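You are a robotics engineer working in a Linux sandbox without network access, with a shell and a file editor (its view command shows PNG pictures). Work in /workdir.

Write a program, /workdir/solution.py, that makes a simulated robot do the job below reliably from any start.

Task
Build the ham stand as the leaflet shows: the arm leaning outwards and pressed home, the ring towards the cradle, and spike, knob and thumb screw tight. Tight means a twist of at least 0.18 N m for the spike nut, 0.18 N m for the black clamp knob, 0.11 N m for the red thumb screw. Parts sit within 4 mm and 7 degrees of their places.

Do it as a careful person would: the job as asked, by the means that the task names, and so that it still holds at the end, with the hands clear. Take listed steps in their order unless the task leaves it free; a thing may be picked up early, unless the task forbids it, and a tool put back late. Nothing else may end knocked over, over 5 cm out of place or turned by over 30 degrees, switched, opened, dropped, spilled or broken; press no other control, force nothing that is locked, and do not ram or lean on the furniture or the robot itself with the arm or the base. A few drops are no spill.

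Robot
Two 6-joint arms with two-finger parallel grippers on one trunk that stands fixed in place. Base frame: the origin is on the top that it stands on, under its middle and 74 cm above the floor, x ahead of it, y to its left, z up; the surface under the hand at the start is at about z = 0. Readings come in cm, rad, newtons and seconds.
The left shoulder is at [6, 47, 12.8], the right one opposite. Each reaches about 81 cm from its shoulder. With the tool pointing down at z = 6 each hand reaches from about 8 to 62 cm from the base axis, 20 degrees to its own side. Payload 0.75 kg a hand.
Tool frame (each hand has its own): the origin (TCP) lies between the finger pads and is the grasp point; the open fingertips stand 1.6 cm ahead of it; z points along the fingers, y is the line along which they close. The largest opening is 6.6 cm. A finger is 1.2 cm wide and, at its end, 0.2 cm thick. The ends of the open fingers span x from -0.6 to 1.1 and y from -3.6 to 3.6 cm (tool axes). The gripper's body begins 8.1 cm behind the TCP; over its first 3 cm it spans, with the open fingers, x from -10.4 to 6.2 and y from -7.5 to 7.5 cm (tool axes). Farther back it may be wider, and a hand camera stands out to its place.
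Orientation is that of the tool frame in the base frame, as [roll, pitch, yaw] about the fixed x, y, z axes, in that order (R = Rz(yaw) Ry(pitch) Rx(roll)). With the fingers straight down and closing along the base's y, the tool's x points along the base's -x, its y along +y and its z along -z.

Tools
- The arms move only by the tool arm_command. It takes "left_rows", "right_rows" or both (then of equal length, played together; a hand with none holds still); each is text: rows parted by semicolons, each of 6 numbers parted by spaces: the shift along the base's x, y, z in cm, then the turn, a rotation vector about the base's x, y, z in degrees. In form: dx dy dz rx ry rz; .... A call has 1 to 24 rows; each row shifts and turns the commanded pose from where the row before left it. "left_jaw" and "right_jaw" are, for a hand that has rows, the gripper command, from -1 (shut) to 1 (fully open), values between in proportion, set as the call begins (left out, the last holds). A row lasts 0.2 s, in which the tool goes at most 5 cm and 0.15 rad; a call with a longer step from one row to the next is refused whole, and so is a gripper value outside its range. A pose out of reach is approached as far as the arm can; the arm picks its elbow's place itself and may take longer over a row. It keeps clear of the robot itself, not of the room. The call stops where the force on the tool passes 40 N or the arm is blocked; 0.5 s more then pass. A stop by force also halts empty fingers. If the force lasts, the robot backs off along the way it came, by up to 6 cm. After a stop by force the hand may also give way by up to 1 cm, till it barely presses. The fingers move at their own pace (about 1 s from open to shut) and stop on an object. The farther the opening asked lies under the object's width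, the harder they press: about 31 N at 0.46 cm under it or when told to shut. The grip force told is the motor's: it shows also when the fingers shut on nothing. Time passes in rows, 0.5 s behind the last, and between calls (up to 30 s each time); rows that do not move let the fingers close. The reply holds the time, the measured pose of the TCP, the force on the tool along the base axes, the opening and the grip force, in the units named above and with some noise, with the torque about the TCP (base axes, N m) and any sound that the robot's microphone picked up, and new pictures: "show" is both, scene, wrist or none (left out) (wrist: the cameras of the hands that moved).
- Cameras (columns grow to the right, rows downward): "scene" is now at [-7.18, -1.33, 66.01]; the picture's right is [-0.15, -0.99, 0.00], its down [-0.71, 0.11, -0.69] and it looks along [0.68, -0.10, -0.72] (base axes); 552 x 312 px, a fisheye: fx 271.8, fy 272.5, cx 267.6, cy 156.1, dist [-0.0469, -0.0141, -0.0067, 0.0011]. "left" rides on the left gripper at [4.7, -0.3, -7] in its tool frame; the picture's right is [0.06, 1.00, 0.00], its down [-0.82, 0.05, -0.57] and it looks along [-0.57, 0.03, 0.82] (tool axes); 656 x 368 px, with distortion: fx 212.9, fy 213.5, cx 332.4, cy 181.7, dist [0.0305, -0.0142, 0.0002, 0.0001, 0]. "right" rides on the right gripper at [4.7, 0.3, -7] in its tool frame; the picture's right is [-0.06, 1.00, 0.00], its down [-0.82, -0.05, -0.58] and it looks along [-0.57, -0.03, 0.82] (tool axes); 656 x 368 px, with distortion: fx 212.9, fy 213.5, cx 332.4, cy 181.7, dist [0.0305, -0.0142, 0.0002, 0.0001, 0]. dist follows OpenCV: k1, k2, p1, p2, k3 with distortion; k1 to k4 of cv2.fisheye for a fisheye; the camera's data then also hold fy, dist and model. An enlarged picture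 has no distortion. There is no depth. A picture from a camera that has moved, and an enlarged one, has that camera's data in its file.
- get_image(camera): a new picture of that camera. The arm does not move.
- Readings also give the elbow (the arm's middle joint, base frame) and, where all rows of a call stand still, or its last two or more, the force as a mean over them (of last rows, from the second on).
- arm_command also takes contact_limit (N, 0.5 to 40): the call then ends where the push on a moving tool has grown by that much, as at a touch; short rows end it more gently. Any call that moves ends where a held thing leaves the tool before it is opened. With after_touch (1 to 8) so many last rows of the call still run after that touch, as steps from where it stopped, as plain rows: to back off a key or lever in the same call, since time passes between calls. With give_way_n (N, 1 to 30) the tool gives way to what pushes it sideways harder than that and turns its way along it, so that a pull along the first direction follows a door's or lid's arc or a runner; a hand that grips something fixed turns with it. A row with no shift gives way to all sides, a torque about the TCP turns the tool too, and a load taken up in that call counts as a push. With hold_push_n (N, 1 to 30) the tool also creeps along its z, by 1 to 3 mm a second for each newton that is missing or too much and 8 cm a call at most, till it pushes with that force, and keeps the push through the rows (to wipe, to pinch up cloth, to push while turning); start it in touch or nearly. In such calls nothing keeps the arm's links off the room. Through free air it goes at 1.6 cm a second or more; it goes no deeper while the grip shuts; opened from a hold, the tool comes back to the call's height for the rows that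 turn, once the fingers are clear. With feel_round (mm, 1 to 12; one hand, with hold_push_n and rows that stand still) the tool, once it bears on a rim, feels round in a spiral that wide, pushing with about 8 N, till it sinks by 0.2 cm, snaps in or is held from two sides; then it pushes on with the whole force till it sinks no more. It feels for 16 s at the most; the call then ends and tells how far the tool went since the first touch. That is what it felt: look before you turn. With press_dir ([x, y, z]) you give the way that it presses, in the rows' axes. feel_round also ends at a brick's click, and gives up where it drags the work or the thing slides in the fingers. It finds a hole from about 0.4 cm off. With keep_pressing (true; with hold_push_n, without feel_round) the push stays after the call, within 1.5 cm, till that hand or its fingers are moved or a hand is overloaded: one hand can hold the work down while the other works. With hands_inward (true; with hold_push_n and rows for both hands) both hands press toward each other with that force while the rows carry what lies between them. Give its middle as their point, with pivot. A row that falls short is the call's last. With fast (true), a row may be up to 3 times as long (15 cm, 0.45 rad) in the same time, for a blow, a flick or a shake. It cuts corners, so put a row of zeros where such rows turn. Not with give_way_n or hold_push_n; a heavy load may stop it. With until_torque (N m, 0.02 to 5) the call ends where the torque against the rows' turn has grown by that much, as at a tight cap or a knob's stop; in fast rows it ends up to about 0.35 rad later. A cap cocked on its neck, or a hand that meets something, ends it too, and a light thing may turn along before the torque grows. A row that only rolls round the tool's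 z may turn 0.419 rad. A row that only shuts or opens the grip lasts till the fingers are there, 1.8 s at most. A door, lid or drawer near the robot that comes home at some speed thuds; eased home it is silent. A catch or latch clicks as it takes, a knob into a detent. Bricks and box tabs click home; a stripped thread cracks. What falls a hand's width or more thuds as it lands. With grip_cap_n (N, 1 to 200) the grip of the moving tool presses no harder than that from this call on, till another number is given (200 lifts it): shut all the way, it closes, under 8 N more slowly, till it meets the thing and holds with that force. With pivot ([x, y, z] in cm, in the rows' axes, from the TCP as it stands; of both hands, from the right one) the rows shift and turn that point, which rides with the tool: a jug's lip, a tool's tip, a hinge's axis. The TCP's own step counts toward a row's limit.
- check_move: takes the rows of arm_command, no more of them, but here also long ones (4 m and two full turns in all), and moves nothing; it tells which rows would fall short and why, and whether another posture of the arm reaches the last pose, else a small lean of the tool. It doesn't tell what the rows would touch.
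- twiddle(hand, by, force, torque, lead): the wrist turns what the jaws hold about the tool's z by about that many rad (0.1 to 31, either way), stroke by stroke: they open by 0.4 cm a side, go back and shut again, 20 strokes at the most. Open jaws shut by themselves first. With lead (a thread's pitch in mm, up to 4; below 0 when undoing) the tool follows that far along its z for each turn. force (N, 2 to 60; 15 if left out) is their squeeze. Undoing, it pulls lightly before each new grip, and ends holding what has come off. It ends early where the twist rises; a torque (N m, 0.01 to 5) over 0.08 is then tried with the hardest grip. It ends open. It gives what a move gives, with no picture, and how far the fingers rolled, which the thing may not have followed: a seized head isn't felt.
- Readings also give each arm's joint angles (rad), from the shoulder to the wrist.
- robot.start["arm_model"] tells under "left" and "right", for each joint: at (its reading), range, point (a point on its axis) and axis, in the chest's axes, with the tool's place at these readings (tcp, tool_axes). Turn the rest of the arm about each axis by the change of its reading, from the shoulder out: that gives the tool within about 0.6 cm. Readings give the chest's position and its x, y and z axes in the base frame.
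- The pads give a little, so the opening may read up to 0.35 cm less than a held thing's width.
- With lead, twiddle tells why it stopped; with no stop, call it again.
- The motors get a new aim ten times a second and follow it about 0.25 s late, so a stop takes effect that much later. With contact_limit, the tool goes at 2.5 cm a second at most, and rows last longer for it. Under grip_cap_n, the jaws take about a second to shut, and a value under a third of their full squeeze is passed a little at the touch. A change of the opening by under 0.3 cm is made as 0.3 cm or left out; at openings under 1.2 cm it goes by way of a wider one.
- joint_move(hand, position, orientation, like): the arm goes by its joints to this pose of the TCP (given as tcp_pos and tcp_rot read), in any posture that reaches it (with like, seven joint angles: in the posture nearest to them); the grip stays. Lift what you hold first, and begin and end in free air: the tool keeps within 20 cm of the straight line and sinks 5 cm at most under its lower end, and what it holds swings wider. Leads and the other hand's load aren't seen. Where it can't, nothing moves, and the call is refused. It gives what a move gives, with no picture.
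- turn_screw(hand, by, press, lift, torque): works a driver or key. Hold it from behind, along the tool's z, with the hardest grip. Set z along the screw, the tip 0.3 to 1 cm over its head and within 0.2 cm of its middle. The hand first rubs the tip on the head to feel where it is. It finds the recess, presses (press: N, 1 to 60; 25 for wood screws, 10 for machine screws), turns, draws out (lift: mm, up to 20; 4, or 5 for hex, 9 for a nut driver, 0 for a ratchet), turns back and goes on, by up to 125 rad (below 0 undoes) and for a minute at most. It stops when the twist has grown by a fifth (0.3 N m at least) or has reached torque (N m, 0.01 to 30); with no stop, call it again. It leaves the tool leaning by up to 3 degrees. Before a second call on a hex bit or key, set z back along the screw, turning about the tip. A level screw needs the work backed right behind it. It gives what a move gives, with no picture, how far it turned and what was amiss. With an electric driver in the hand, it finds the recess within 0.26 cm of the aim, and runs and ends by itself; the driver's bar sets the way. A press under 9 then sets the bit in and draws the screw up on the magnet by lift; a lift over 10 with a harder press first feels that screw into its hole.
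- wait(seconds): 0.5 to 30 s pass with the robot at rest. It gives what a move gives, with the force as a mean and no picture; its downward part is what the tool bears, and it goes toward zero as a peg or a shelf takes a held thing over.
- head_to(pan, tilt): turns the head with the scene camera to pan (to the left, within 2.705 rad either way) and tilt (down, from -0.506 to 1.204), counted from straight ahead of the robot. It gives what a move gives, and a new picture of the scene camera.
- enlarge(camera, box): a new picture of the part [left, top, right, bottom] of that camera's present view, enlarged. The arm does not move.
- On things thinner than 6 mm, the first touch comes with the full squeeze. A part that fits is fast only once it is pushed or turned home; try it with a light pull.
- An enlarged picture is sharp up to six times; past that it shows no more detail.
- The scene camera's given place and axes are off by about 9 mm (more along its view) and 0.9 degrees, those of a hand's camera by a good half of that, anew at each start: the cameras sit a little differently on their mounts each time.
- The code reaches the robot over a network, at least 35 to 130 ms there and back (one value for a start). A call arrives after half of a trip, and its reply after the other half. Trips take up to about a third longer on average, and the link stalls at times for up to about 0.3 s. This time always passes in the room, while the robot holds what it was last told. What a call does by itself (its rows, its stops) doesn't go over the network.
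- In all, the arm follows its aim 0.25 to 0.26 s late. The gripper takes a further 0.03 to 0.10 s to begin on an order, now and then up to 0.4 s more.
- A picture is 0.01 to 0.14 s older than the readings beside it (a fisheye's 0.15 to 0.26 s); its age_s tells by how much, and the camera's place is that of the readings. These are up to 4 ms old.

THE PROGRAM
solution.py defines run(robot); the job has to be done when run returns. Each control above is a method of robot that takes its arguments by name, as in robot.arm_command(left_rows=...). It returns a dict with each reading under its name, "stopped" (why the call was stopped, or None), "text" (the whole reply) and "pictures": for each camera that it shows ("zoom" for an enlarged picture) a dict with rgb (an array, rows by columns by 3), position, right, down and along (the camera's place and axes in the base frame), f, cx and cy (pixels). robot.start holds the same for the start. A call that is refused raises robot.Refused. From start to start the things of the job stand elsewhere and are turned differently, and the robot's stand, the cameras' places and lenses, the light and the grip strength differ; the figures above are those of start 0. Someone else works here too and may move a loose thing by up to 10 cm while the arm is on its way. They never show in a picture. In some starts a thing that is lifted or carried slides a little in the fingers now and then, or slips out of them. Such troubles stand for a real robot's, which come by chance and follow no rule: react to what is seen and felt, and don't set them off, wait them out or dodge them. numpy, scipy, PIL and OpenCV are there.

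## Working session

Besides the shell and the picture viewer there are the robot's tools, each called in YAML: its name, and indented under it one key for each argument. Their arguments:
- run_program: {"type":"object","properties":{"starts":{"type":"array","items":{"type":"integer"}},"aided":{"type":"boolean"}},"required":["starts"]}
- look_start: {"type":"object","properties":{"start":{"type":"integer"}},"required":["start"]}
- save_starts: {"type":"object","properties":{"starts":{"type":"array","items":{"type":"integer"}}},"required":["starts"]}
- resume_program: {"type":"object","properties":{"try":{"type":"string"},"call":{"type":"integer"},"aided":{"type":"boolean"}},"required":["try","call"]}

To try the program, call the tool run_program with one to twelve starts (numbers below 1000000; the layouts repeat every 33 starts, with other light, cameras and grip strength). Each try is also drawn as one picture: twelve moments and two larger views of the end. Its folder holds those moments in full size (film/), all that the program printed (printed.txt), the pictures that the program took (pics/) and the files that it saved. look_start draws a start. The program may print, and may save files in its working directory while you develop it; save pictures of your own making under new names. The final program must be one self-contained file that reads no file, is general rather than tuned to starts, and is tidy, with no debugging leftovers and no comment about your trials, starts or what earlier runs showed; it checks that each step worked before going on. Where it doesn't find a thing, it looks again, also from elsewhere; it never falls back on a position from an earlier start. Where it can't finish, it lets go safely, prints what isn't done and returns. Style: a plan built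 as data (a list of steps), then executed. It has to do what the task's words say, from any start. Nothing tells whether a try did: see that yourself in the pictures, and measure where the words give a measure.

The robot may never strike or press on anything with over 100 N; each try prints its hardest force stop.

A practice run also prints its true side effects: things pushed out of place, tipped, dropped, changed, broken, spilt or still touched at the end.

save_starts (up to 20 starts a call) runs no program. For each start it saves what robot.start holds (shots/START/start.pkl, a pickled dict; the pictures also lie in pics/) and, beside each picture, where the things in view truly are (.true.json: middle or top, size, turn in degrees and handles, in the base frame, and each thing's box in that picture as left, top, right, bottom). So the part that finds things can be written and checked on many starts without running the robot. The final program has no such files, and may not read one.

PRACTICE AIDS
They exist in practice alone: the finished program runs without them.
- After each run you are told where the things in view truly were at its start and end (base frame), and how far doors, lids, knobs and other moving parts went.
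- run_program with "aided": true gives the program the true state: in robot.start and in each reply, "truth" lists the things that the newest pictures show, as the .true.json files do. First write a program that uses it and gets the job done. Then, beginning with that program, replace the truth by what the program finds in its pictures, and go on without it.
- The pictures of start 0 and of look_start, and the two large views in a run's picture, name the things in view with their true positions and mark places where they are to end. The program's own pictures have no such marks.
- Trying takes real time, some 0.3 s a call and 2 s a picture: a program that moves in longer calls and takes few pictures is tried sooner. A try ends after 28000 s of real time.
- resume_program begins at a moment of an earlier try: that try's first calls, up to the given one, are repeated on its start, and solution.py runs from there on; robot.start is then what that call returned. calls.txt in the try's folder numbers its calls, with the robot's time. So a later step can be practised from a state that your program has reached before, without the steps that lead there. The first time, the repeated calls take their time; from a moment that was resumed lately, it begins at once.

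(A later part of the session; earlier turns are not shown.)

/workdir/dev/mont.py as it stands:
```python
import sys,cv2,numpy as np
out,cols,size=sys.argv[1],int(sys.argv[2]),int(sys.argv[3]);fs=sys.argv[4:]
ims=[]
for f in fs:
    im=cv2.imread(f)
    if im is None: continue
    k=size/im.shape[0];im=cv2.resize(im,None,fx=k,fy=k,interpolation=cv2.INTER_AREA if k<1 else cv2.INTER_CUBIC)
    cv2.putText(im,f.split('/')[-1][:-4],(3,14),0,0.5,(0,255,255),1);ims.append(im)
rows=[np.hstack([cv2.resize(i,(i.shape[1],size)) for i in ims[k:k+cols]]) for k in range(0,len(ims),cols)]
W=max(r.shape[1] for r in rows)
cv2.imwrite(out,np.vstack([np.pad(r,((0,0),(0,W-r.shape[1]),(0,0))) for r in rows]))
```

run_program:
  starts: [157,158,159,160,161,162,163,164,165,166,169,171]

```text
start 157: the program ran to its end; ended at 1204 s after 704 calls; force stops 0; side effects: none; picture: runs/042_start157/film.png
truly, at the start (base frame, cm): slate stand base middle [36.0, -5.0, 3.3], turned -90.0 degrees; steel drip dish middle [57.6, 30.0, 1.0], turned 36.0 degrees; black spacer middle [27.1, 20.8, 1.0], turned 65.0 degrees; steel ham cradle middle [15.9, 21.2, 2.1], turned 39.0 degrees; hoof ring middle [46.7, -54.2, 4.3], turned 53.0 degrees; thick brass washer middle [57.3, -40.3, 0.5], turned -177.0 degrees; spike nut middle [51.9, 3.9, 1.3], turned 99.0 degrees; wooden stand arm middle [30.7, -29.7, 1.7], turned -91.0 degrees; black clamp knob middle [37.0, -43.5, 1.4], turned -80.0 degrees; red thumb screw middle [14.2, -35.3, 0.9], turned 143.0 degrees; small parts holder middle [44.5, -35.0, 1.2], turned -180.0 degrees; leaflet middle [67.0, -10.9, 13.3], turned -88.0 degrees
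truly, at the end (base frame, cm): slate stand base middle [36.0, -5.0, 3.3], turned -90.0 degrees; steel drip dish middle [35.9, 6.0, 3.3], turned 4.0 degrees; black spacer middle [35.9, 6.0, 3.7], turned 35.0 degrees; steel ham cradle middle [36.0, 6.0, 6.8], turned 89.0 degrees; hoof ring middle [36.0, -18.5, 21.1], turned -92.0 degrees; thick brass washer middle [35.9, -21.0, 18.1], turned -169.0 degrees; spike nut middle [36.0, 6.0, 7.5], turned 149.0 degrees; wooden stand arm middle [36.0, -19.6, 10.9], turned -90.0 degrees; black clamp knob middle [36.0, -21.0, 19.9], turned 39.0 degrees; red thumb screw middle [36.1, -15.5, 25.6], turned 57.0 degrees; small parts holder middle [44.5, -35.0, 1.2], turned -180.0 degrees
The nut has borne a twist of 0.33 N m.
fit: the ring has slipped out of the fingers
fit: the ring is not where it should be
The knob has borne a twist of 0.35 N m.
The screw has borne a twist of 0.30 N m.
The ham stand is built.

start 158: the program ran to its end; ended at 1494 s after 840 calls; force stops 0; side effects: none; picture: runs/042_start158/film.png
truly, at the start (base frame, cm): slate stand base middle [26.0, -12.0, 3.3], turned 145.0 degrees; steel drip dish middle [59.0, 26.4, 1.0], turned 38.0 degrees; black spacer middle [25.0, 24.5, 1.0], turned 22.0 degrees; steel ham cradle middle [18.7, 13.6, 2.1], turned 95.0 degrees; hoof ring middle [30.8, -36.8, 4.3], turned 162.0 degrees; thick brass washer middle [36.6, -64.2, 0.5], turned 112.0 degrees; spike nut middle [43.4, 17.3, 1.3], turned 20.0 degrees; wooden stand arm middle [56.5, -43.5, 1.7], turned 25.0 degrees; black clamp knob middle [16.1, -33.3, 1.4], turned 134.0 degrees; red thumb screw middle [41.2, -35.1, 0.9], turned -47.0 degrees; small parts holder middle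 [44.5, -45.0, 1.2], turned 180.0 degrees; leaflet middle [63.3, -15.9, 13.3], turned -87.0 degrees
truly, at the end (base frame, cm): slate stand base middle [26.6, -14.1, 3.3], turned 144.0 degrees; steel drip dish middle [35.5, -20.5, 3.3], turned 4.0 degrees; black spacer middle [35.6, -20.5, 3.7], turned 96.0 degrees; steel ham cradle middle [35.5, -20.5, 6.8], turned -36.0 degrees; hoof ring middle [15.7, -6.2, 21.1], turned 144.0 degrees; spike nut middle [35.5, -20.5, 7.5], turned -163.0 degrees; wooden stand arm middle [14.7, -5.6, 10.9], turned 145.0 degrees; black clamp knob middle [13.6, -4.8, 19.9], turned 84.0 degrees; red thumb screw middle [18.1, -7.9, 25.6], turned -119.0 degrees; small parts holder middle [44.5, -45.0, 1.2], turned 180.0 degrees
The nut has borne a twist of 0.36 N m.
fit: the arm has slipped out of the fingers
The knob has borne a twist of 0.34 N m.
The screw has borne a twist of 0.23 N m.
The ham stand is built.

start 159: the program ran to its end; ended at 1388 s after 808 calls; force stops 0; side effects: none; picture: runs/042_start159/film.png
truly, at the start (base frame, cm): slate stand base middle [28.2, -6.2, 3.3], turned 26.0 degrees; steel drip dish middle [31.7, 21.2, 1.0], turned -83.0 degrees; black spacer middle [37.8, 32.2, 1.0], turned -175.0 degrees; steel ham cradle middle [15.1, 23.0, 2.1], turned 176.0 degrees; hoof ring middle [27.5, -27.6, 4.3], turned -177.0 degrees; thick brass washer middle [34.7, -49.0, 0.5], turned -84.0 degrees; spike nut middle [52.5, 14.5, 1.3], turned 135.0 degrees; wooden stand arm middle [34.5, -53.0, 1.7], turned 38.0 degrees; black clamp knob middle [58.1, -47.5, 1.4], turned 13.0 degrees; red thumb screw middle [33.1, -36.2, 0.9], turned 32.0 degrees; small parts holder middle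 [44.5, -35.0, 1.2], turned 180.0 degrees; leaflet middle [65.5, -13.3, 13.3], turned -87.0 degrees
truly, at the end (base frame, cm): slate stand base middle [16.8, -15.0, 3.3], turned 30.0 degrees; steel drip dish middle [7.2, -20.4, 3.3], turned 19.0 degrees; steel ham cradle middle [7.2, -20.4, 6.8], turned -151.0 degrees; hoof ring middle [28.5, -8.3, 21.1], turned 29.0 degrees; thick brass washer middle [30.7, -7.1, 18.1], turned -115.0 degrees; spike nut middle [7.2, -20.4, 7.5], turned 142.0 degrees; wooden stand arm middle [29.5, -7.8, 10.9], turned 30.0 degrees; black clamp knob middle [30.7, -7.1, 19.9], turned -130.0 degrees; red thumb screw middle [25.9, -9.8, 25.6], turned 140.0 degrees; small parts holder middle [44.4, -35.3, 1.2], turned 179.0 degrees
fit: the cradle has slipped out of the fingers
The nut has borne a twist of 0.34 N m.
The knob has borne a twist of 0.36 N m.
The screw has borne a twist of 0.24 N m.
The ham stand is built.

start 160: the program ran to its end; ended at 1218 s after 704 calls; force stops 0; side effects: none; picture: runs/042_start160/film.png
truly, at the start (base frame, cm): slate stand base middle [21.3, -2.6, 3.3], turned -95.0 degrees; steel drip dish middle [40.7, 20.6, 1.0], turned 136.0 degrees; black spacer middle [50.0, 39.7, 1.0], turned -167.0 degrees; steel ham cradle middle [23.0, 28.0, 2.1], turned -154.0 degrees; hoof ring middle [27.7, -43.5, 4.3], turned -127.0 degrees; thick brass washer middle [39.2, -53.4, 0.5], turned 144.0 degrees; spike nut middle [38.3, 36.2, 1.3], turned -124.0 degrees; wooden stand arm middle [44.1, -6.6, 1.7], turned -35.0 degrees; black clamp knob middle [30.2, -30.7, 1.4], turned -88.0 degrees; red thumb screw middle [51.2, -22.3, 0.9], turned 7.0 degrees; small parts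 holder middle [44.5, -35.0, 1.2], turned 180.0 degrees; leaflet middle [64.7, 2.2, 13.3], turned -90.0 degrees
truly, at the end (base frame, cm): slate stand base middle [21.3, -2.6, 3.3], turned -95.0 degrees; steel drip dish middle [22.3, 8.5, 3.3], turned 103.0 degrees; black spacer middle [22.3, 8.4, 3.7], turned 98.0 degrees; steel ham cradle middle [22.3, 8.4, 6.8], turned -95.0 degrees; hoof ring middle [20.1, -16.0, 21.1], turned -96.0 degrees; thick brass washer middle [19.8, -18.6, 18.1], turned -172.0 degrees; spike nut middle [22.3, 8.3, 7.5], turned 35.0 degrees; wooden stand arm middle [20.0, -17.2, 10.9], turned -95.0 degrees; black clamp knob middle [19.8, -18.5, 19.9], turned 5.0 degrees; red thumb screw middle [20.4, -13.1, 25.6], turned -179.0 degrees; small parts holder middle [44.5, -35.0, 1.2], turned 180.0 degrees
The nut has borne a twist of 0.35 N m.
fit: the arm does not go onto the base
The knob has borne a twist of 0.35 N m.
The screw has borne a twist of 0.23 N m.
The ham stand is built.

start 161: the program ran to its end; ended at 1223 s after 727 calls; force stops 0; side effects: none; picture: runs/042_start161/film.png
truly, at the start (base frame, cm): slate stand base middle [26.0, 5.0, 3.3], turned -90.0 degrees; steel drip dish middle [40.6, 49.7, 1.0], turned 168.0 degrees; black spacer middle [13.3, 33.6, 1.0], turned 152.0 degrees; steel ham cradle middle [44.2, 27.9, 2.1], turned 69.0 degrees; hoof ring middle [49.1, -31.9, 4.3], turned -69.0 degrees; thick brass washer middle [14.0, -0.1, 0.5], turned 155.0 degrees; spike nut middle [32.4, 36.8, 1.3], turned -151.0 degrees; wooden stand arm middle [24.0, -29.6, 2.1], turned -83.0 degrees; black clamp knob middle [38.3, -17.3, 1.4], turned -21.0 degrees; red thumb screw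 middle [20.6, -31.2, 0.9], turned -46.0 degrees; leaflet middle [55.2, -0.7, 13.3], turned -84.0 degrees; small parts holder middle [34.5, -25.0, 1.2], turned 180.0 degrees
truly, at the end (base frame, cm): slate stand base middle [25.8, 1.8, 3.3], turned -91.0 degrees; steel drip dish middle [25.9, 12.9, 3.3], turned 95.0 degrees; black spacer middle [25.9, 12.9, 3.7], turned -180.0 degrees; steel ham cradle middle [25.9, 12.8, 6.8], turned 89.0 degrees; hoof ring middle [25.7, -11.6, 21.1], turned -91.0 degrees; thick brass washer middle [25.6, -14.2, 18.1], turned 151.0 degrees; spike nut middle [25.9, 12.8, 7.5], turned 127.0 degrees; wooden stand arm middle [25.7, -12.8, 10.9], turned -91.0 degrees; black clamp knob middle [25.7, -14.2, 19.9], turned 46.0 degrees; red thumb screw middle [25.8, -8.7, 25.6], turned 169.0 degrees; small parts holder middle [34.5, -25.0, 1.2], turned 180.0 degrees
The nut has borne a twist of 0.35 N m.
The knob has borne a twist of 0.33 N m.
The screw has borne a twist of 0.25 N m.
The ham stand is built.

start 162: the program ran to its end; ended at 1343 s after 802 calls; force stops 0; side effects: none; picture: runs/042_start162/film.png
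truly, at the start (base frame, cm): slate stand base middle [31.7, -12.2, 3.3], turned 0.0 degrees; steel drip dish middle [59.2, 29.0, 1.0], turned 117.0 degrees; black spacer middle [36.2, 34.0, 1.0], turned 157.0 degrees; steel ham cradle middle [24.1, 3.4, 2.1], turned -125.0 degrees; hoof ring middle [30.3, -28.3, 4.3], turned -85.0 degrees; thick brass washer middle [34.5, -48.2, 0.5], turned -119.0 degrees; spike nut middle [29.1, 25.9, 1.3], turned 154.0 degrees; wooden stand arm middle [46.0, 1.3, 1.7], turned 87.0 degrees; black clamp knob middle [21.6, -29.5, 1.4], turned -48.0 degrees; red thumb screw middle [43.2, -39.8, 0.9], turned 86.0 degrees; small parts holder middle [44.5, -30.0, 1.2], turned 180.0 degrees; leaflet middle [65.7, -1.4, 13.3], turned -90.0 degrees
truly, at the end (base frame, cm): slate stand base middle [20.6, -15.5, 3.3], turned 5.0 degrees; steel drip dish middle [9.6, -16.5, 3.3], turned 76.0 degrees; black spacer middle [9.7, -16.5, 3.7], turned 45.0 degrees; steel ham cradle middle [9.7, -16.5, 6.8], turned -175.0 degrees; hoof ring middle [34.1, -14.3, 21.1], turned 4.0 degrees; thick brass washer middle [36.6, -14.2, 18.1], turned -164.0 degrees; spike nut middle [9.7, -16.4, 7.5], turned 157.0 degrees; wooden stand arm middle [35.2, -14.2, 10.9], turned 5.0 degrees; black clamp knob middle [36.6, -14.1, 19.9], turned -56.0 degrees; red thumb screw middle [31.1, -14.5, 25.6], turned 133.0 degrees; small parts holder middle [44.5, -30.0, 1.2], turned 180.0 degrees
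fit: the cradle is not where it should be
The nut has borne a twist of 0.32 N m.
The knob has borne a twist of 0.35 N m.
The screw has borne a twist of 0.24 N m.
The ham stand is built.

start 163: the program ran to its end; ended at 1360 s after 792 calls; force stops 0; side effects: none; picture: runs/042_start163/film.png
truly, at the start (base frame, cm): slate stand base middle [36.0, 5.0, 3.3], turned -90.0 degrees; steel drip dish middle [48.0, 36.6, 1.0], turned 103.0 degrees; black spacer middle [21.6, 19.4, 1.0], turned 82.0 degrees; steel ham cradle middle [19.5, 34.0, 2.1], turned -71.0 degrees; hoof ring middle [22.1, -9.6, 4.3], turned 109.0 degrees; thick brass washer middle [48.1, -5.9, 0.5], turned 52.0 degrees; spike nut middle [49.0, 14.9, 1.3], turned 158.0 degrees; wooden stand arm middle [42.1, -33.4, 1.7], turned 52.0 degrees; black clamp knob middle [30.2, -30.6, 1.4], turned -99.0 degrees; red thumb screw middle [46.5, -18.8, 0.9], turned -32.0 degrees; small parts holder middle [44.5, -25.0, 1.2], turned 180.0 degrees; leaflet middle [63.0, 6.0, 13.3], turned -91.0 degrees
truly, at the end (base frame, cm): slate stand base middle [29.5, 0.6, 3.3], turned -105.0 degrees; steel drip dish middle [32.3, 11.1, 3.3], turned 62.0 degrees; black spacer middle [32.4, 11.2, 3.7], turned 64.0 degrees; steel ham cradle middle [32.3, 11.2, 6.8], turned -105.0 degrees; hoof ring middle [26.0, -12.4, 21.1], turned -107.0 degrees; thick brass washer middle [25.2, -14.9, 18.1], turned 48.0 degrees; spike nut middle [32.4, 11.2, 7.5], turned -53.0 degrees; wooden stand arm middle [25.6, -13.5, 10.9], turned -105.0 degrees; black clamp knob middle [25.3, -14.9, 19.9], turned -12.0 degrees; red thumb screw middle [26.8, -9.6, 25.6], turned -6.0 degrees; small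 parts holder middle [44.5, -25.1, 1.2], turned 180.0 degrees
fit: the nut is not where it should be
The nut has borne a twist of 0.34 N m.
The knob has borne a twist of 0.34 N m.
The screw has borne a twist of 0.25 N m.
The ham stand is built.

start 164: the program ran to its end; ended at 1388 s after 791 calls; force stops 0; side effects: none; picture: runs/042_start164/film.png
truly, at the start (base frame, cm): slate stand base middle [36.0, 5.0, 3.3], turned -90.0 degrees; steel drip dish middle [16.9, 31.1, 1.0], turned 178.0 degrees; black spacer middle [36.8, 54.2, 1.0], turned 142.0 degrees; steel ham cradle middle [17.7, 12.1, 2.1], turned -31.0 degrees; hoof ring middle [28.0, -24.9, 4.3], turned 123.0 degrees; thick brass washer middle [23.4, -1.7, 0.5], turned -100.0 degrees; spike nut middle [26.3, 40.8, 1.3], turned -39.0 degrees; wooden stand arm middle [61.5, -22.0, 1.7], turned 15.0 degrees; black clamp knob middle [16.6, -28.1, 1.4], turned -35.0 degrees; red thumb screw middle [51.8, -33.4, 0.9], turned -152.0 degrees; small parts holder middle [44.5, -25.0, 1.2], turned 180.0 degrees; leaflet middle [67.0, 10.4, 13.3], turned -91.0 degrees
truly, at the end (base frame, cm): slate stand base middle [35.4, 28.1, 3.3], turned -90.0 degrees; steel drip dish middle [35.3, 39.1, 3.3], turned -119.0 degrees; black spacer middle [35.4, 39.1, 3.7], turned 118.0 degrees; steel ham cradle middle [35.3, 39.1, 6.8], turned 90.0 degrees; hoof ring middle [35.5, 14.6, 21.1], turned -93.0 degrees; thick brass washer middle [35.4, 12.1, 18.1], turned -178.0 degrees; spike nut middle [35.3, 39.1, 7.5], turned 121.0 degrees; wooden stand arm middle [35.4, 13.5, 10.9], turned -90.0 degrees; black clamp knob middle [35.4, 12.1, 19.9], turned -5.0 degrees; red thumb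 screw middle [35.6, 17.6, 25.6], turned 171.0 degrees; small parts holder middle [44.5, -25.1, 1.2], turned -179.0 degrees
The nut has borne a twist of 0.36 N m.
The knob has borne a twist of 0.40 N m.
The screw has borne a twist of 0.24 N m.
The ham stand is built.

start 165: the program ran to its end; ended at 1298 s after 737 calls; force stops 0; side effects: none; picture: runs/042_start165/film.png
truly, at the start (base frame, cm): slate stand base middle [31.0, 0.0, 3.3], turned -90.0 degrees; steel drip dish middle [35.4, 31.3, 1.0], turned -131.0 degrees; black spacer middle [29.0, 43.5, 1.0], turned 88.0 degrees; steel ham cradle middle [5.4, 19.6, 2.1], turned -51.0 degrees; hoof ring middle [51.5, -40.6, 4.3], turned 94.0 degrees; thick brass washer middle [53.7, -15.0, 0.5], turned 120.0 degrees; spike nut middle [42.1, 44.1, 1.3], turned 69.0 degrees; wooden stand arm middle [21.5, -28.4, 1.7], turned 171.0 degrees; black clamp knob middle [36.4, -41.1, 1.4], turned 52.0 degrees; red thumb screw middle [10.0, -6.7, 0.9], turned 0.0 degrees; leaflet middle [56.7, 10.4, 13.3], turned -86.0 degrees; small parts holder middle [39.5, -30.0, 1.2], turned 180.0 degrees
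truly, at the end (base frame, cm): slate stand base middle [31.0, 0.0, 3.3], turned -90.0 degrees; steel drip dish middle [30.9, 11.0, 3.3], turned -165.0 degrees; black spacer middle [31.0, 11.0, 3.7], turned 42.0 degrees; steel ham cradle middle [30.9, 11.0, 6.8], turned 90.0 degrees; hoof ring middle [31.0, -13.5, 21.1], turned -91.0 degrees; thick brass washer middle [30.9, -16.0, 18.1], turned 82.0 degrees; spike nut middle [31.0, 11.0, 7.5], turned 103.0 degrees; wooden stand arm middle [31.0, -14.6, 10.9], turned -90.0 degrees; black clamp knob middle [31.0, -16.0, 19.9], turned 160.0 degrees; red thumb screw middle [31.0, -10.5, 25.6], turned 48.0 degrees; small parts holder middle [39.5, -30.0, 1.2], turned 180.0 degrees
The nut has borne a twist of 0.32 N m.
The knob has borne a twist of 0.34 N m.
The screw has borne a twist of 0.26 N m.
The ham stand is built.

start 166: the program ran to its end; ended at 1396 s after 823 calls; force stops 0; side effects: none; picture: runs/042_start166/film.png
truly, at the start (base frame, cm): slate stand base middle [36.0, -15.0, 3.3], turned -90.0 degrees; steel drip dish middle [32.8, 16.5, 1.0], turned -85.0 degrees; black spacer middle [53.5, 26.2, 1.0], turned -8.0 degrees; steel ham cradle middle [18.3, -15.1, 2.1], turned 139.0 degrees; hoof ring middle [21.7, -42.0, 4.3], turned 171.0 degrees; thick brass washer middle [22.9, -32.0, 0.5], turned 148.0 degrees; spike nut middle [48.8, -0.3, 1.3], turned 21.0 degrees; wooden stand arm middle [23.1, -64.0, 1.7], turned -102.0 degrees; black clamp knob middle [14.9, -24.9, 1.4], turned -5.0 degrees; red thumb screw middle [61.7, -40.3, 0.9], turned 141.0 degrees; small parts holder middle [44.5, -45.0, 1.2], turned 180.0 degrees; leaflet middle [64.7, -12.0,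 13.3], turned -84.0 degrees
truly, at the end (base frame, cm): slate stand base middle [36.0, -15.0, 3.3], turned -90.0 degrees; steel drip dish middle [36.0, -3.9, 3.3], turned -22.0 degrees; black spacer middle [36.1, -4.0, 3.7], turned -64.0 degrees; steel ham cradle middle [36.0, -4.0, 6.8], turned 90.0 degrees; hoof ring middle [36.0, -28.5, 21.1], turned -91.0 degrees; thick brass washer middle [35.9, -31.1, 18.1], turned 97.0 degrees; spike nut middle [36.0, -4.0, 7.5], turned 166.0 degrees; wooden stand arm middle [36.0, -29.6, 10.9], turned -90.0 degrees; black clamp knob middle [36.0, -31.0, 19.9], turned 49.0 degrees; red thumb screw middle [36.0, -25.5, 25.6], turned 124.0 degrees; small parts holder middle [44.5, -45.0, 1.2], turned 180.0 degrees
make_room: the nut is not where it should be
The nut has borne a twist of 0.33 N m.
fit: the arm is not where it should be
The knob has borne a twist of 0.33 N m.
The screw has borne a twist of 0.24 N m.
The ham stand is built.

start 169: the program ran to its end; ended at 1272 s after 731 calls; force stops 0; side effects: none; picture: runs/042_start169/film.png
truly, at the start (base frame, cm): slate stand base middle [36.0, -5.0, 3.3], turned -90.0 degrees; steel drip dish middle [41.0, 25.1, 1.0], turned -68.0 degrees; black spacer middle [60.3, 38.1, 1.0], turned 122.0 degrees; steel ham cradle middle [25.5, 29.4, 2.1], turned -175.0 degrees; hoof ring middle [26.3, -36.5, 4.3], turned -10.0 degrees; thick brass washer middle [58.0, -31.8, 0.5], turned 26.0 degrees; spike nut middle [54.8, 24.0, 1.3], turned 173.0 degrees; wooden stand arm middle [39.6, -53.8, 1.7], turned -111.0 degrees; black clamp knob middle [11.9, -16.9, 1.4], turned -111.0 degrees; red thumb screw middle [38.8, -43.0, 0.9], turned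 -158.0 degrees; small parts holder middle [44.8, -33.2, 1.2], turned -178.0 degrees; leaflet middle [59.0, -6.7, 13.3], turned -91.0 degrees
truly, at the end (base frame, cm): slate stand base middle [33.6, -6.0, 3.3], turned -97.0 degrees; steel drip dish middle [35.0, 5.0, 3.3], turned -89.0 degrees; black spacer middle [35.0, 5.0, 3.7], turned 71.0 degrees; steel ham cradle middle [35.0, 4.9, 6.8], turned -97.0 degrees; hoof ring middle [31.9, -19.4, 21.1], turned -98.0 degrees; thick brass washer middle [31.6, -21.9, 18.1], turned -37.0 degrees; spike nut middle [35.0, 4.9, 7.5], turned 150.0 degrees; wooden stand arm middle [31.8, -20.5, 10.9], turned -97.0 degrees; black clamp knob middle [31.6, -21.9, 19.9], turned -80.0 degrees; red thumb screw middle [32.3, -16.4, 25.6], turned -48.0 degrees; small parts holder middle [44.8, -33.2, 1.2], turned -178.0 degrees
The nut has borne a twist of 0.33 N m.
fit: the knob is not where it should be
The knob has borne a twist of 0.33 N m.
The screw has borne a twist of 0.25 N m.
The ham stand is built.

start 171: the program ran to its end; ended at 1494 s after 856 calls; force stops 0; side effects: none; picture: runs/042_start171/film.png
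truly, at the start (base frame, cm): slate stand base middle [26.8, 8.1, 3.3], turned 93.0 degrees; steel drip dish middle [49.6, 20.6, 1.0], turned 27.0 degrees; black spacer middle [42.6, 1.5, 1.0], turned -73.0 degrees; steel ham cradle middle [23.5, 39.1, 2.1], turned 52.0 degrees; hoof ring middle [24.6, -20.8, 4.3], turned -72.0 degrees; thick brass washer middle [22.3, -42.6, 0.5], turned 27.0 degrees; spike nut middle [52.7, 32.7, 1.3], turned -96.0 degrees; wooden stand arm middle [42.8, -24.2, 1.7], turned 101.0 degrees; black clamp knob middle [25.9, -32.0, 1.4], turned 85.0 degrees; red thumb screw middle [33.4, -41.7, 0.9], turned 163.0 degrees; small parts holder middle [44.5, -35.0, 1.2], turned 180.0 degrees; leaflet middle [65.8, -12.9, 13.3], turned -88.0 degrees
truly, at the end (base frame, cm): slate stand base middle [26.6, 8.2, 3.3], turned 93.0 degrees; steel drip dish middle [27.1, -2.8, 3.3], turned -2.0 degrees; black spacer middle [27.2, -2.9, 3.7], turned -101.0 degrees; steel ham cradle middle [27.1, -2.9, 6.8], turned -87.0 degrees; hoof ring middle [25.9, 21.6, 21.1], turned 91.0 degrees; thick brass washer middle [25.9, 24.2, 18.1], turned 29.0 degrees; spike nut middle [27.1, -2.8, 7.5], turned -154.0 degrees; wooden stand arm middle [25.9, 22.7, 10.9], turned 92.0 degrees; black clamp knob middle [25.9, 24.1, 19.9], turned 62.0 degrees; red thumb screw middle [26.0, 18.7, 25.6], turned 101.0 degrees; small parts holder middle [44.5, -35.0, 1.2], turned 180.0 degrees
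fit: the nut has slipped out of the fingers
The nut has borne a twist of 0.36 N m.
fit: the arm has slipped out of the fingers
The knob has borne a twist of 0.38 N m.
The screw has borne a twist of 0.24 N m.
The ham stand is built.
```

```bash
cd /workdir && cmp solution.py backups/041/solution.py && echo same; ls runs/042_start158 runs/042_start158/film; ls runs/042_start158/pics | tail -30 | tr '\n' ' '; echo; ls runs/042_start159/pics | wc -l; head -c 600 runs/042_start158/calls.txt; echo
cat > /tmp/m.py <<'EOF'
import numpy as np
# end truth as reported: base, dish, spacer, cradle, ring, washer, nut, arm, knob, screw  (x, y, z, turn)
N=None
E={156:[(25.8,2.1,3.3,-91),(25.9,13.2,3.3),(25.9,13.2,3.7),(25.9,13.2,6.8,89),(25.6,-11.3,21.1,-92),(25.5,-13.9,18.1),(25.9,13.1,7.5),(25.6,-12.5,10.9,-91),(25.6,-13.9,19.9),(25.7,-8.4,25.6)],
157:[(36,-5,3.3,-90),(35.9,6,3.3),(35.9,6,3.7),(36,6,6.8,89),(36,-18.5,21.1,-92),(35.9,-21,18.1),(36,6,7.5),(36,-19.6,10.9,-90),(36,-21,19.9),(36.1,-15.5,25.6)],
158:[(26.6,-14.1,3.3,144),(35.5,-20.5,3.3),(35.6,-20.5,3.7),(35.5,-20.5,6.8,-36),(15.7,-6.2,21.1,144),N,(35.5,-20.5,7.5),(14.7,-5.6,10.9,145),(13.6,-4.8,19.9),(18.1,-7.9,25.6)],
159:[(16.8,-15,3.3,30),(7.2,-20.4,3.3),N,(7.2,-20.4,6.8,-151),(28.5,-8.3,21.1,29),(30.7,-7.1,18.1),(7.2,-20.4,7.5),(29.5,-7.8,10.9,30),(30.7,-7.1,19.9),(25.9,-9.8,25.6)],
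160:[(21.3,-2.6,3.3,-95),(22.3,8.5,3.3),(22.3,8.4,3.7),(22.3,8.4,6.8,-95),(20.1,-16,21.1,-96),(19.8,-18.6,18.1),(22.3,8.3,7.5),(20,-17.2,10.9,-95),(19.8,-18.5,19.9),(20.4,-13.1,25.6)],
161:[(25.8,1.8,3.3,-91),(25.9,12.9,3.3),(25.9,12.9,3.7),(25.9,12.8,6.8,89),(25.7,-11.6,21.1,-91),(25.6,-14.2,18.1),(25.9,12.8,7.5),(25.7,-12.8,10.9,-91),(25.7,-14.2,19.9),(25.8,-8.7,25.6)],
162:[(20.6,-15.5,3.3,5),(9.6,-16.5,3.3),(9.7,-16.5,3.7),(9.7,-16.5,6.8,-175),(34.1,-14.3,21.1,4),(36.6,-14.2,18.1),(9.7,-16.4,7.5),(35.2,-14.2,10.9,5),(36.6,-14.1,19.9),(31.1,-14.5,25.6)],
163:[(29.5,.6,3.3,-105),(32.3,11.1,3.3),(32.4,11.2,3.7),(32.3,11.2,6.8,-105),(26,-12.4,21.1,-107),(25.2,-14.9,18.1),(32.4,11.2,7.5),(25.6,-13.5,10.9,-105),(25.3,-14.9,19.9),(26.8,-9.6,25.6)],
164:[(35.4,28.1,3.3,-90),(35.3,39.1,3.3),(35.4,39.1,3.7),(35.3,39.1,6.8,90),(35.5,14.6,21.1,-93),(35.4,12.1,18.1),(35.3,39.1,7.5),(35.4,13.5,10.9,-90),(35.4,12.1,19.9),(35.6,17.6,25.6)],
165:[(31,0,3.3,-90),(30.9,11,3.3),(31,11,3.7),(30.9,11,6.8,90),(31,-13.5,21.1,-91),(30.9,-16,18.1),(31,11,7.5),(31,-14.6,10.9,-90),(31,-16,19.9),(31,-10.5,25.6)],
166:[(36,-15,3.3,-90),(36,-3.9,3.3),(36.1,-4,3.7),(36,-4,6.8,90),(36,-28.5,21.1,-91),(35.9,-31.1,18.1),(36,-4,7.5),(36,-29.6,10.9,-90),(36,-31,19.9),(36,-25.5,25.6)],
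169:[(33.6,-6,3.3,-97),(35,5,3.3),(35,5,3.7),(35,4.9,6.8,-97),(31.9,-19.4,21.1,-98),(31.6,-21.9,18.1),(35,4.9,7.5),(31.8,-20.5,10.9,-97),(31.6,-21.9,19.9),(32.3,-16.4,25.6)],
171:[(26.6,8.2,3.3,93),(27.1,-2.8,3.3),(27.2,-2.9,3.7),(27.1,-2.9,6.8,-87),(25.9,21.6,21.1,91),(25.9,24.2,18.1),(27.1,-2.8,7.5),(25.9,22.7,10.9,92),(25.9,24.1,19.9),(26,18.7,25.6)]}
nom=[(-11,3.3),(-11,3.7),(-11,6.8),(13.5,21.1),(16,18.1),(-11,7.5),(14.6,10.9),(16,19.9),(10.5,25.6)]
for s,e in E.items():
    b=e[0];a=np.radians(b[3]);u=np.array([np.cos(a),np.sin(a)]);d=[];t=[]
    for i,(p,(x,z)) in enumerate(zip(e[1:],nom)):
        if p is None: continue
        d.append(np.linalg.norm([*(np.array(p[:2])-b[:2]-x*u),p[2]-z]))
        if len(p)>3: per=180 if i==2 else 360; t.append(abs((p[3]-b[3]+per/2)%per-per/2))
    print(s,'worst %.1f mm, %d deg'%(10*max(d),max(t)))
EOF
python /tmp/m.py
```

```text
same
runs/042_start158:
calls.txt
film
film.png
pics
printed.txt
solution.py

runs/042_start158/film:
00_0s.png
01_59s.png
02_106s.png
03_153s.png
04_229s.png
05_351s.png
06_540s.png
07_753s.png
08_929s.png
09_1086s.png
10_1343s.png
11_1494s.png
779_zoom.json 779_zoom.png 784_zoom.json 784_zoom.png 816_zoom.json 816_zoom.png 841_zoom.json 841_zoom.png 870_zoom.json 870_zoom.png 884_zoom.json 884_zoom.png 888_zoom.json 888_zoom.png 889_zoom.json 889_zoom.png 891_zoom.json 891_zoom.png 892_zoom.json 892_zoom.png 893_zoom.json 893_zoom.png 894_zoom.json 894_zoom.png 895_zoom.json 895_zoom.png 896_zoom.json 896_zoom.png 897_zoom.json 897_zoom.png 
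258
1 1.9 s head_to
2 3.3 s arm_command
3 7.2 s arm_command
4 8.3 s arm_command
5 10.4 s arm_command
6 11.6 s arm_command
7 11.7 s get_image
8 11.8 s enlarge
9 11.9 s enlarge
10 12.0 s enlarge
11 12.1 s enlarge
12 12.2 s enlarge
13 12.3 s enlarge
14 45.5 s arm_command
15 49.4 s arm_command
16 50.6 s arm_command
17 50.6 s get_image
18 52.6 s arm_command
19 52.7 s get_image
20 54.9 s arm_command
21 58.7 s arm_command
22 62.5 s arm_command
23 63.8 s arm_command
24 63.9 s get_image
25 66.4 s arm_command
26 67.7 s arm_command
27 67.7 s get_image
28 70.3 s arm_command
29 74.1 s arm_command
30 77.9 s arm
156 worst 1.4 mm, 1 deg
157 worst 1.0 mm, 2 deg
158 worst 1.2 mm, 1 deg
159 worst 1.2 mm, 1 deg
160 worst 1.5 mm, 1 deg
161 worst 1.8 mm, 0 deg
162 worst 1.1 mm, 1 deg
163 worst 1.7 mm, 2 deg
164 worst 2.0 mm, 3 deg
165 worst 1.0 mm, 1 deg
166 worst 1.4 mm, 1 deg
169 worst 1.0 mm, 1 deg
171 worst 1.6 mm, 2 deg
```

View /workdir/runs/042_start158/film.png

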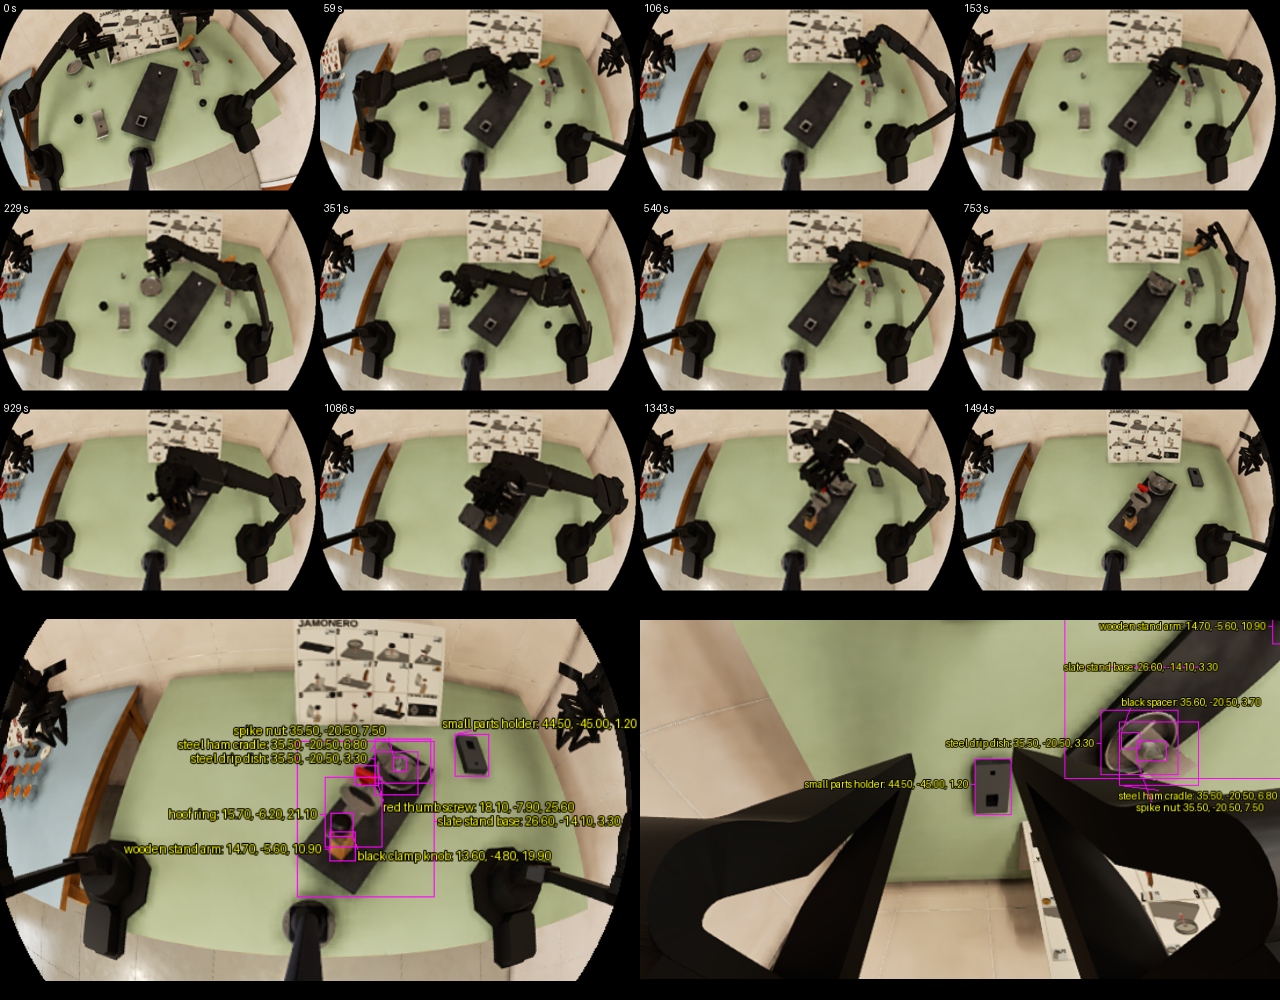

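View /workdir/runs/042_start159/film.png

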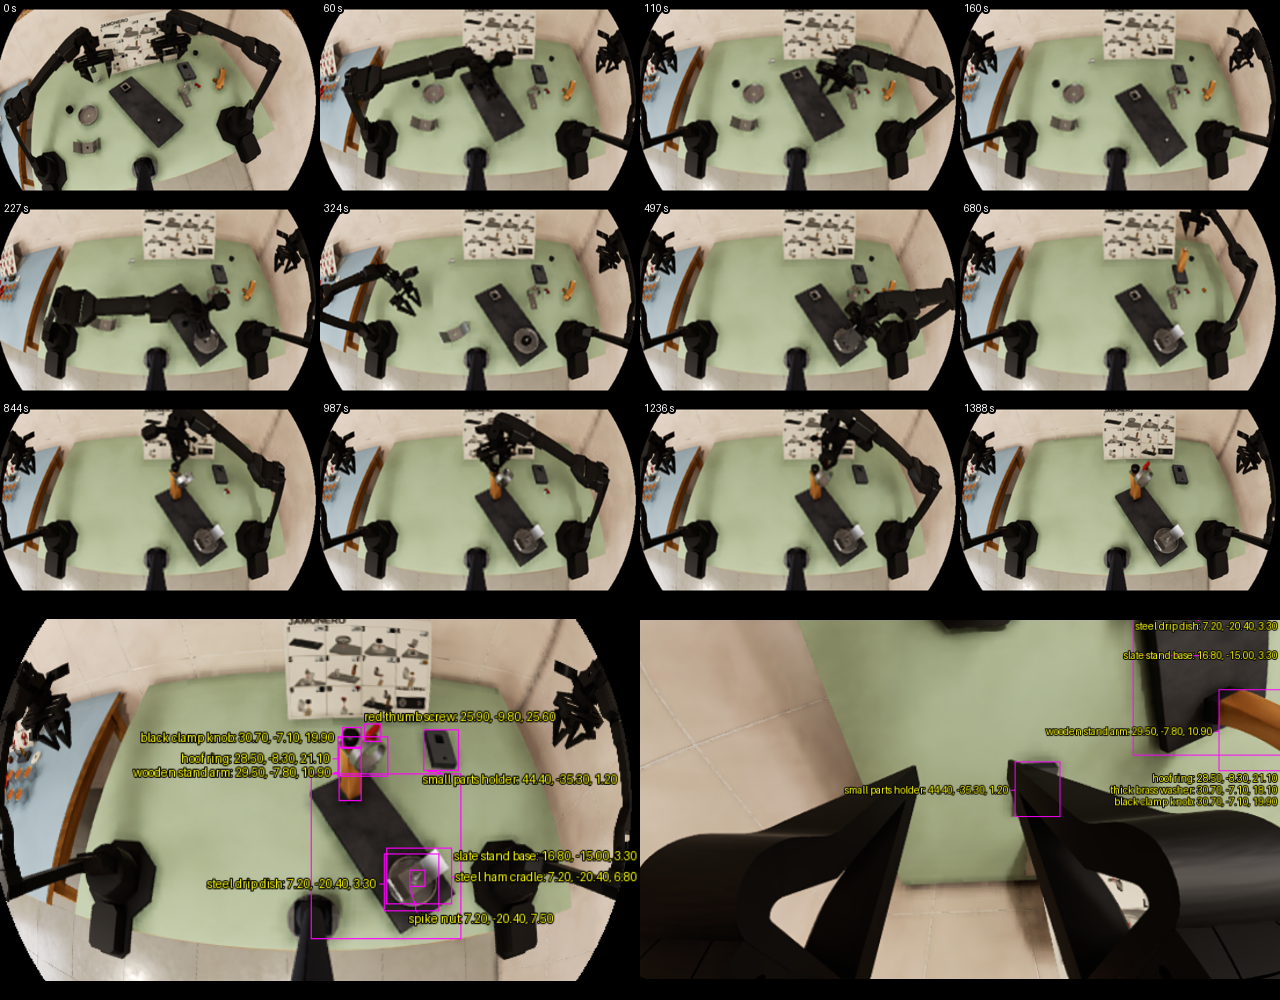

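```bash
cd /workdir && cmp solution.py runs/042_start171/solution.py && echo "same as tried"; grep -nE "open\(|pickle|imwrite|\bos\b|sleep|truth|TODO|debug|trial|start [0-9]" solution.py; grep -nE "^(import|from) " solution.py; F=$(ls runs/042_start158/pics/*_zoom.png | awk -F/ '{n=$NF+0; if(n>=545 && n<=745) print}' | awk 'NR%3==0' | head -16); echo $F | wc -w; python dev/mont.py /tmp/w158.png 4 220 $F; ls -la /tmp/w158.png
```

```text
same as tried
11:from collections import Counter
12:from dataclasses import dataclass, field, replace
13:from itertools import islice, product
15:import cv2
16:import numpy as np
17:from scipy.spatial.transform import Rotation
3
-rw-r--r-- 1 agent agent 343190 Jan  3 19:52 /tmp/w158.png
```

```bash
cd /workdir && ls runs/042_start158/pics/*.png | awk -F/ '{print $NF+0}' | sort -n | tr '\n' ' '; echo; awk '$2>925 && $2<1090 && ($4=="enlarge"||$4=="get_image"){printf "%s(%s) ",$1,$2}' runs/042_start158/calls.txt; echo; awk '($4=="enlarge"||$4=="get_image"||$4=="head_to"){n++; if($2>925 && $2<1090) printf "%d ",n}END{print "of",n}' runs/042_start158/calls.txt
```

```text
0 0 0 1 8 9 10 11 12 13 14 20 22 29 32 45 49 54 58 62 64 79 83 87 89 104 107 115 117 122 126 134 143 146 154 158 173 179 181 186 190 196 204 206 212 215 227 233 235 244 247 252 260 262 269 273 275 292 298 301 306 311 316 323 327 335 339 349 354 382 405 413 416 419 428 432 436 439 447 453 456 458 464 469 472 483 487 489 495 498 500 519 523 525 530 536 543 544 548 550 557 561 573 574 579 638 698 739 748 749 755 758 764 769 779 784 816 841 870 884 888 889 891 892 893 894 895 896 897 
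525(932.3) 526(933.5) 531(945.2) 588(1043.6) 
100 101 102 103 of 126
```

```bash
cd /workdir && python dev/mont.py /tmp/w158.png 4 240 $(for n in 523 525 530 536 543 544 573 574 579 638 739 749; do ls runs/042_start158/pics/${n}_*.png; done)
```

```text
(no output)
```

View /tmp/w158.png

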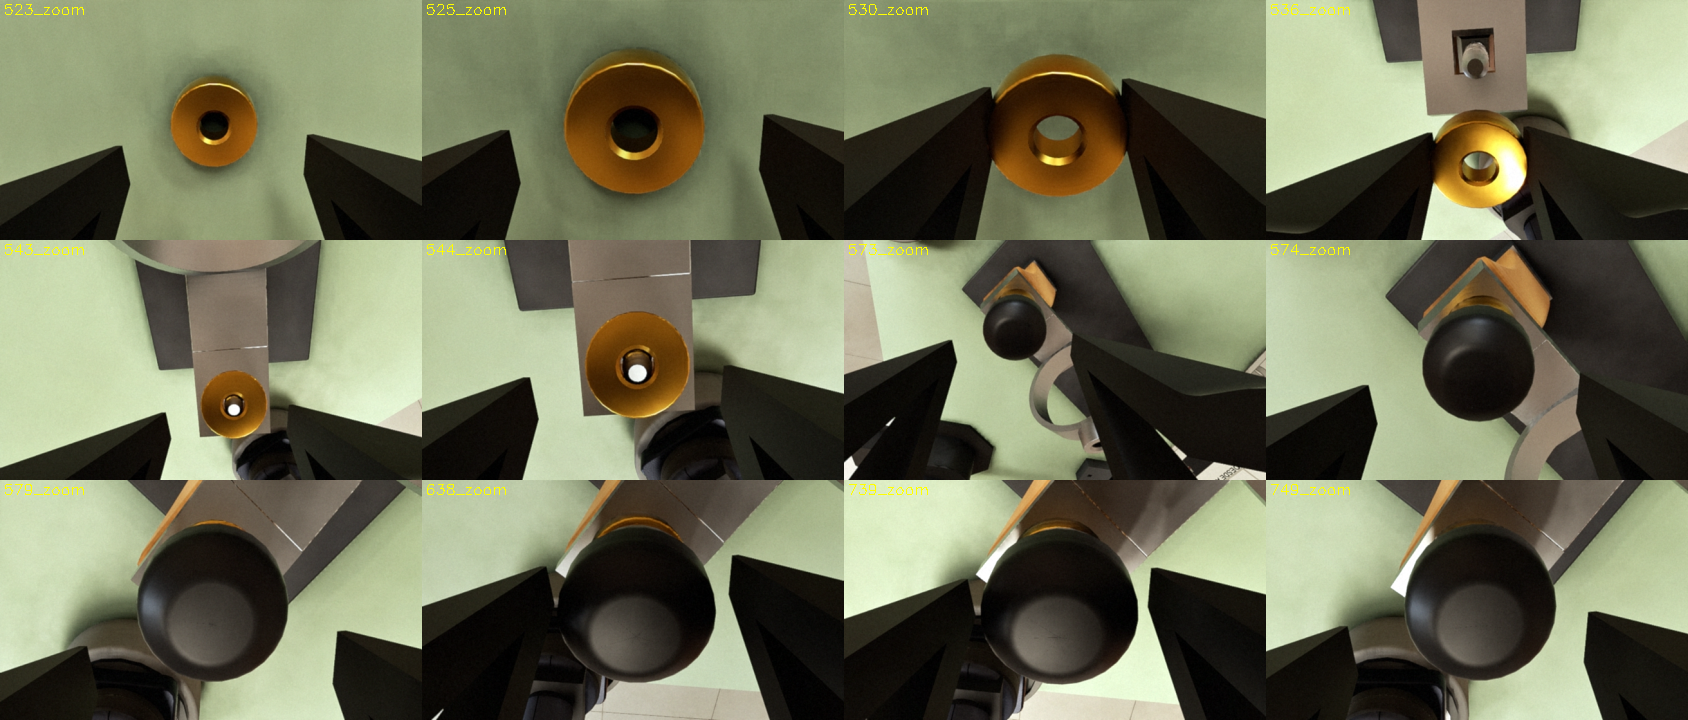

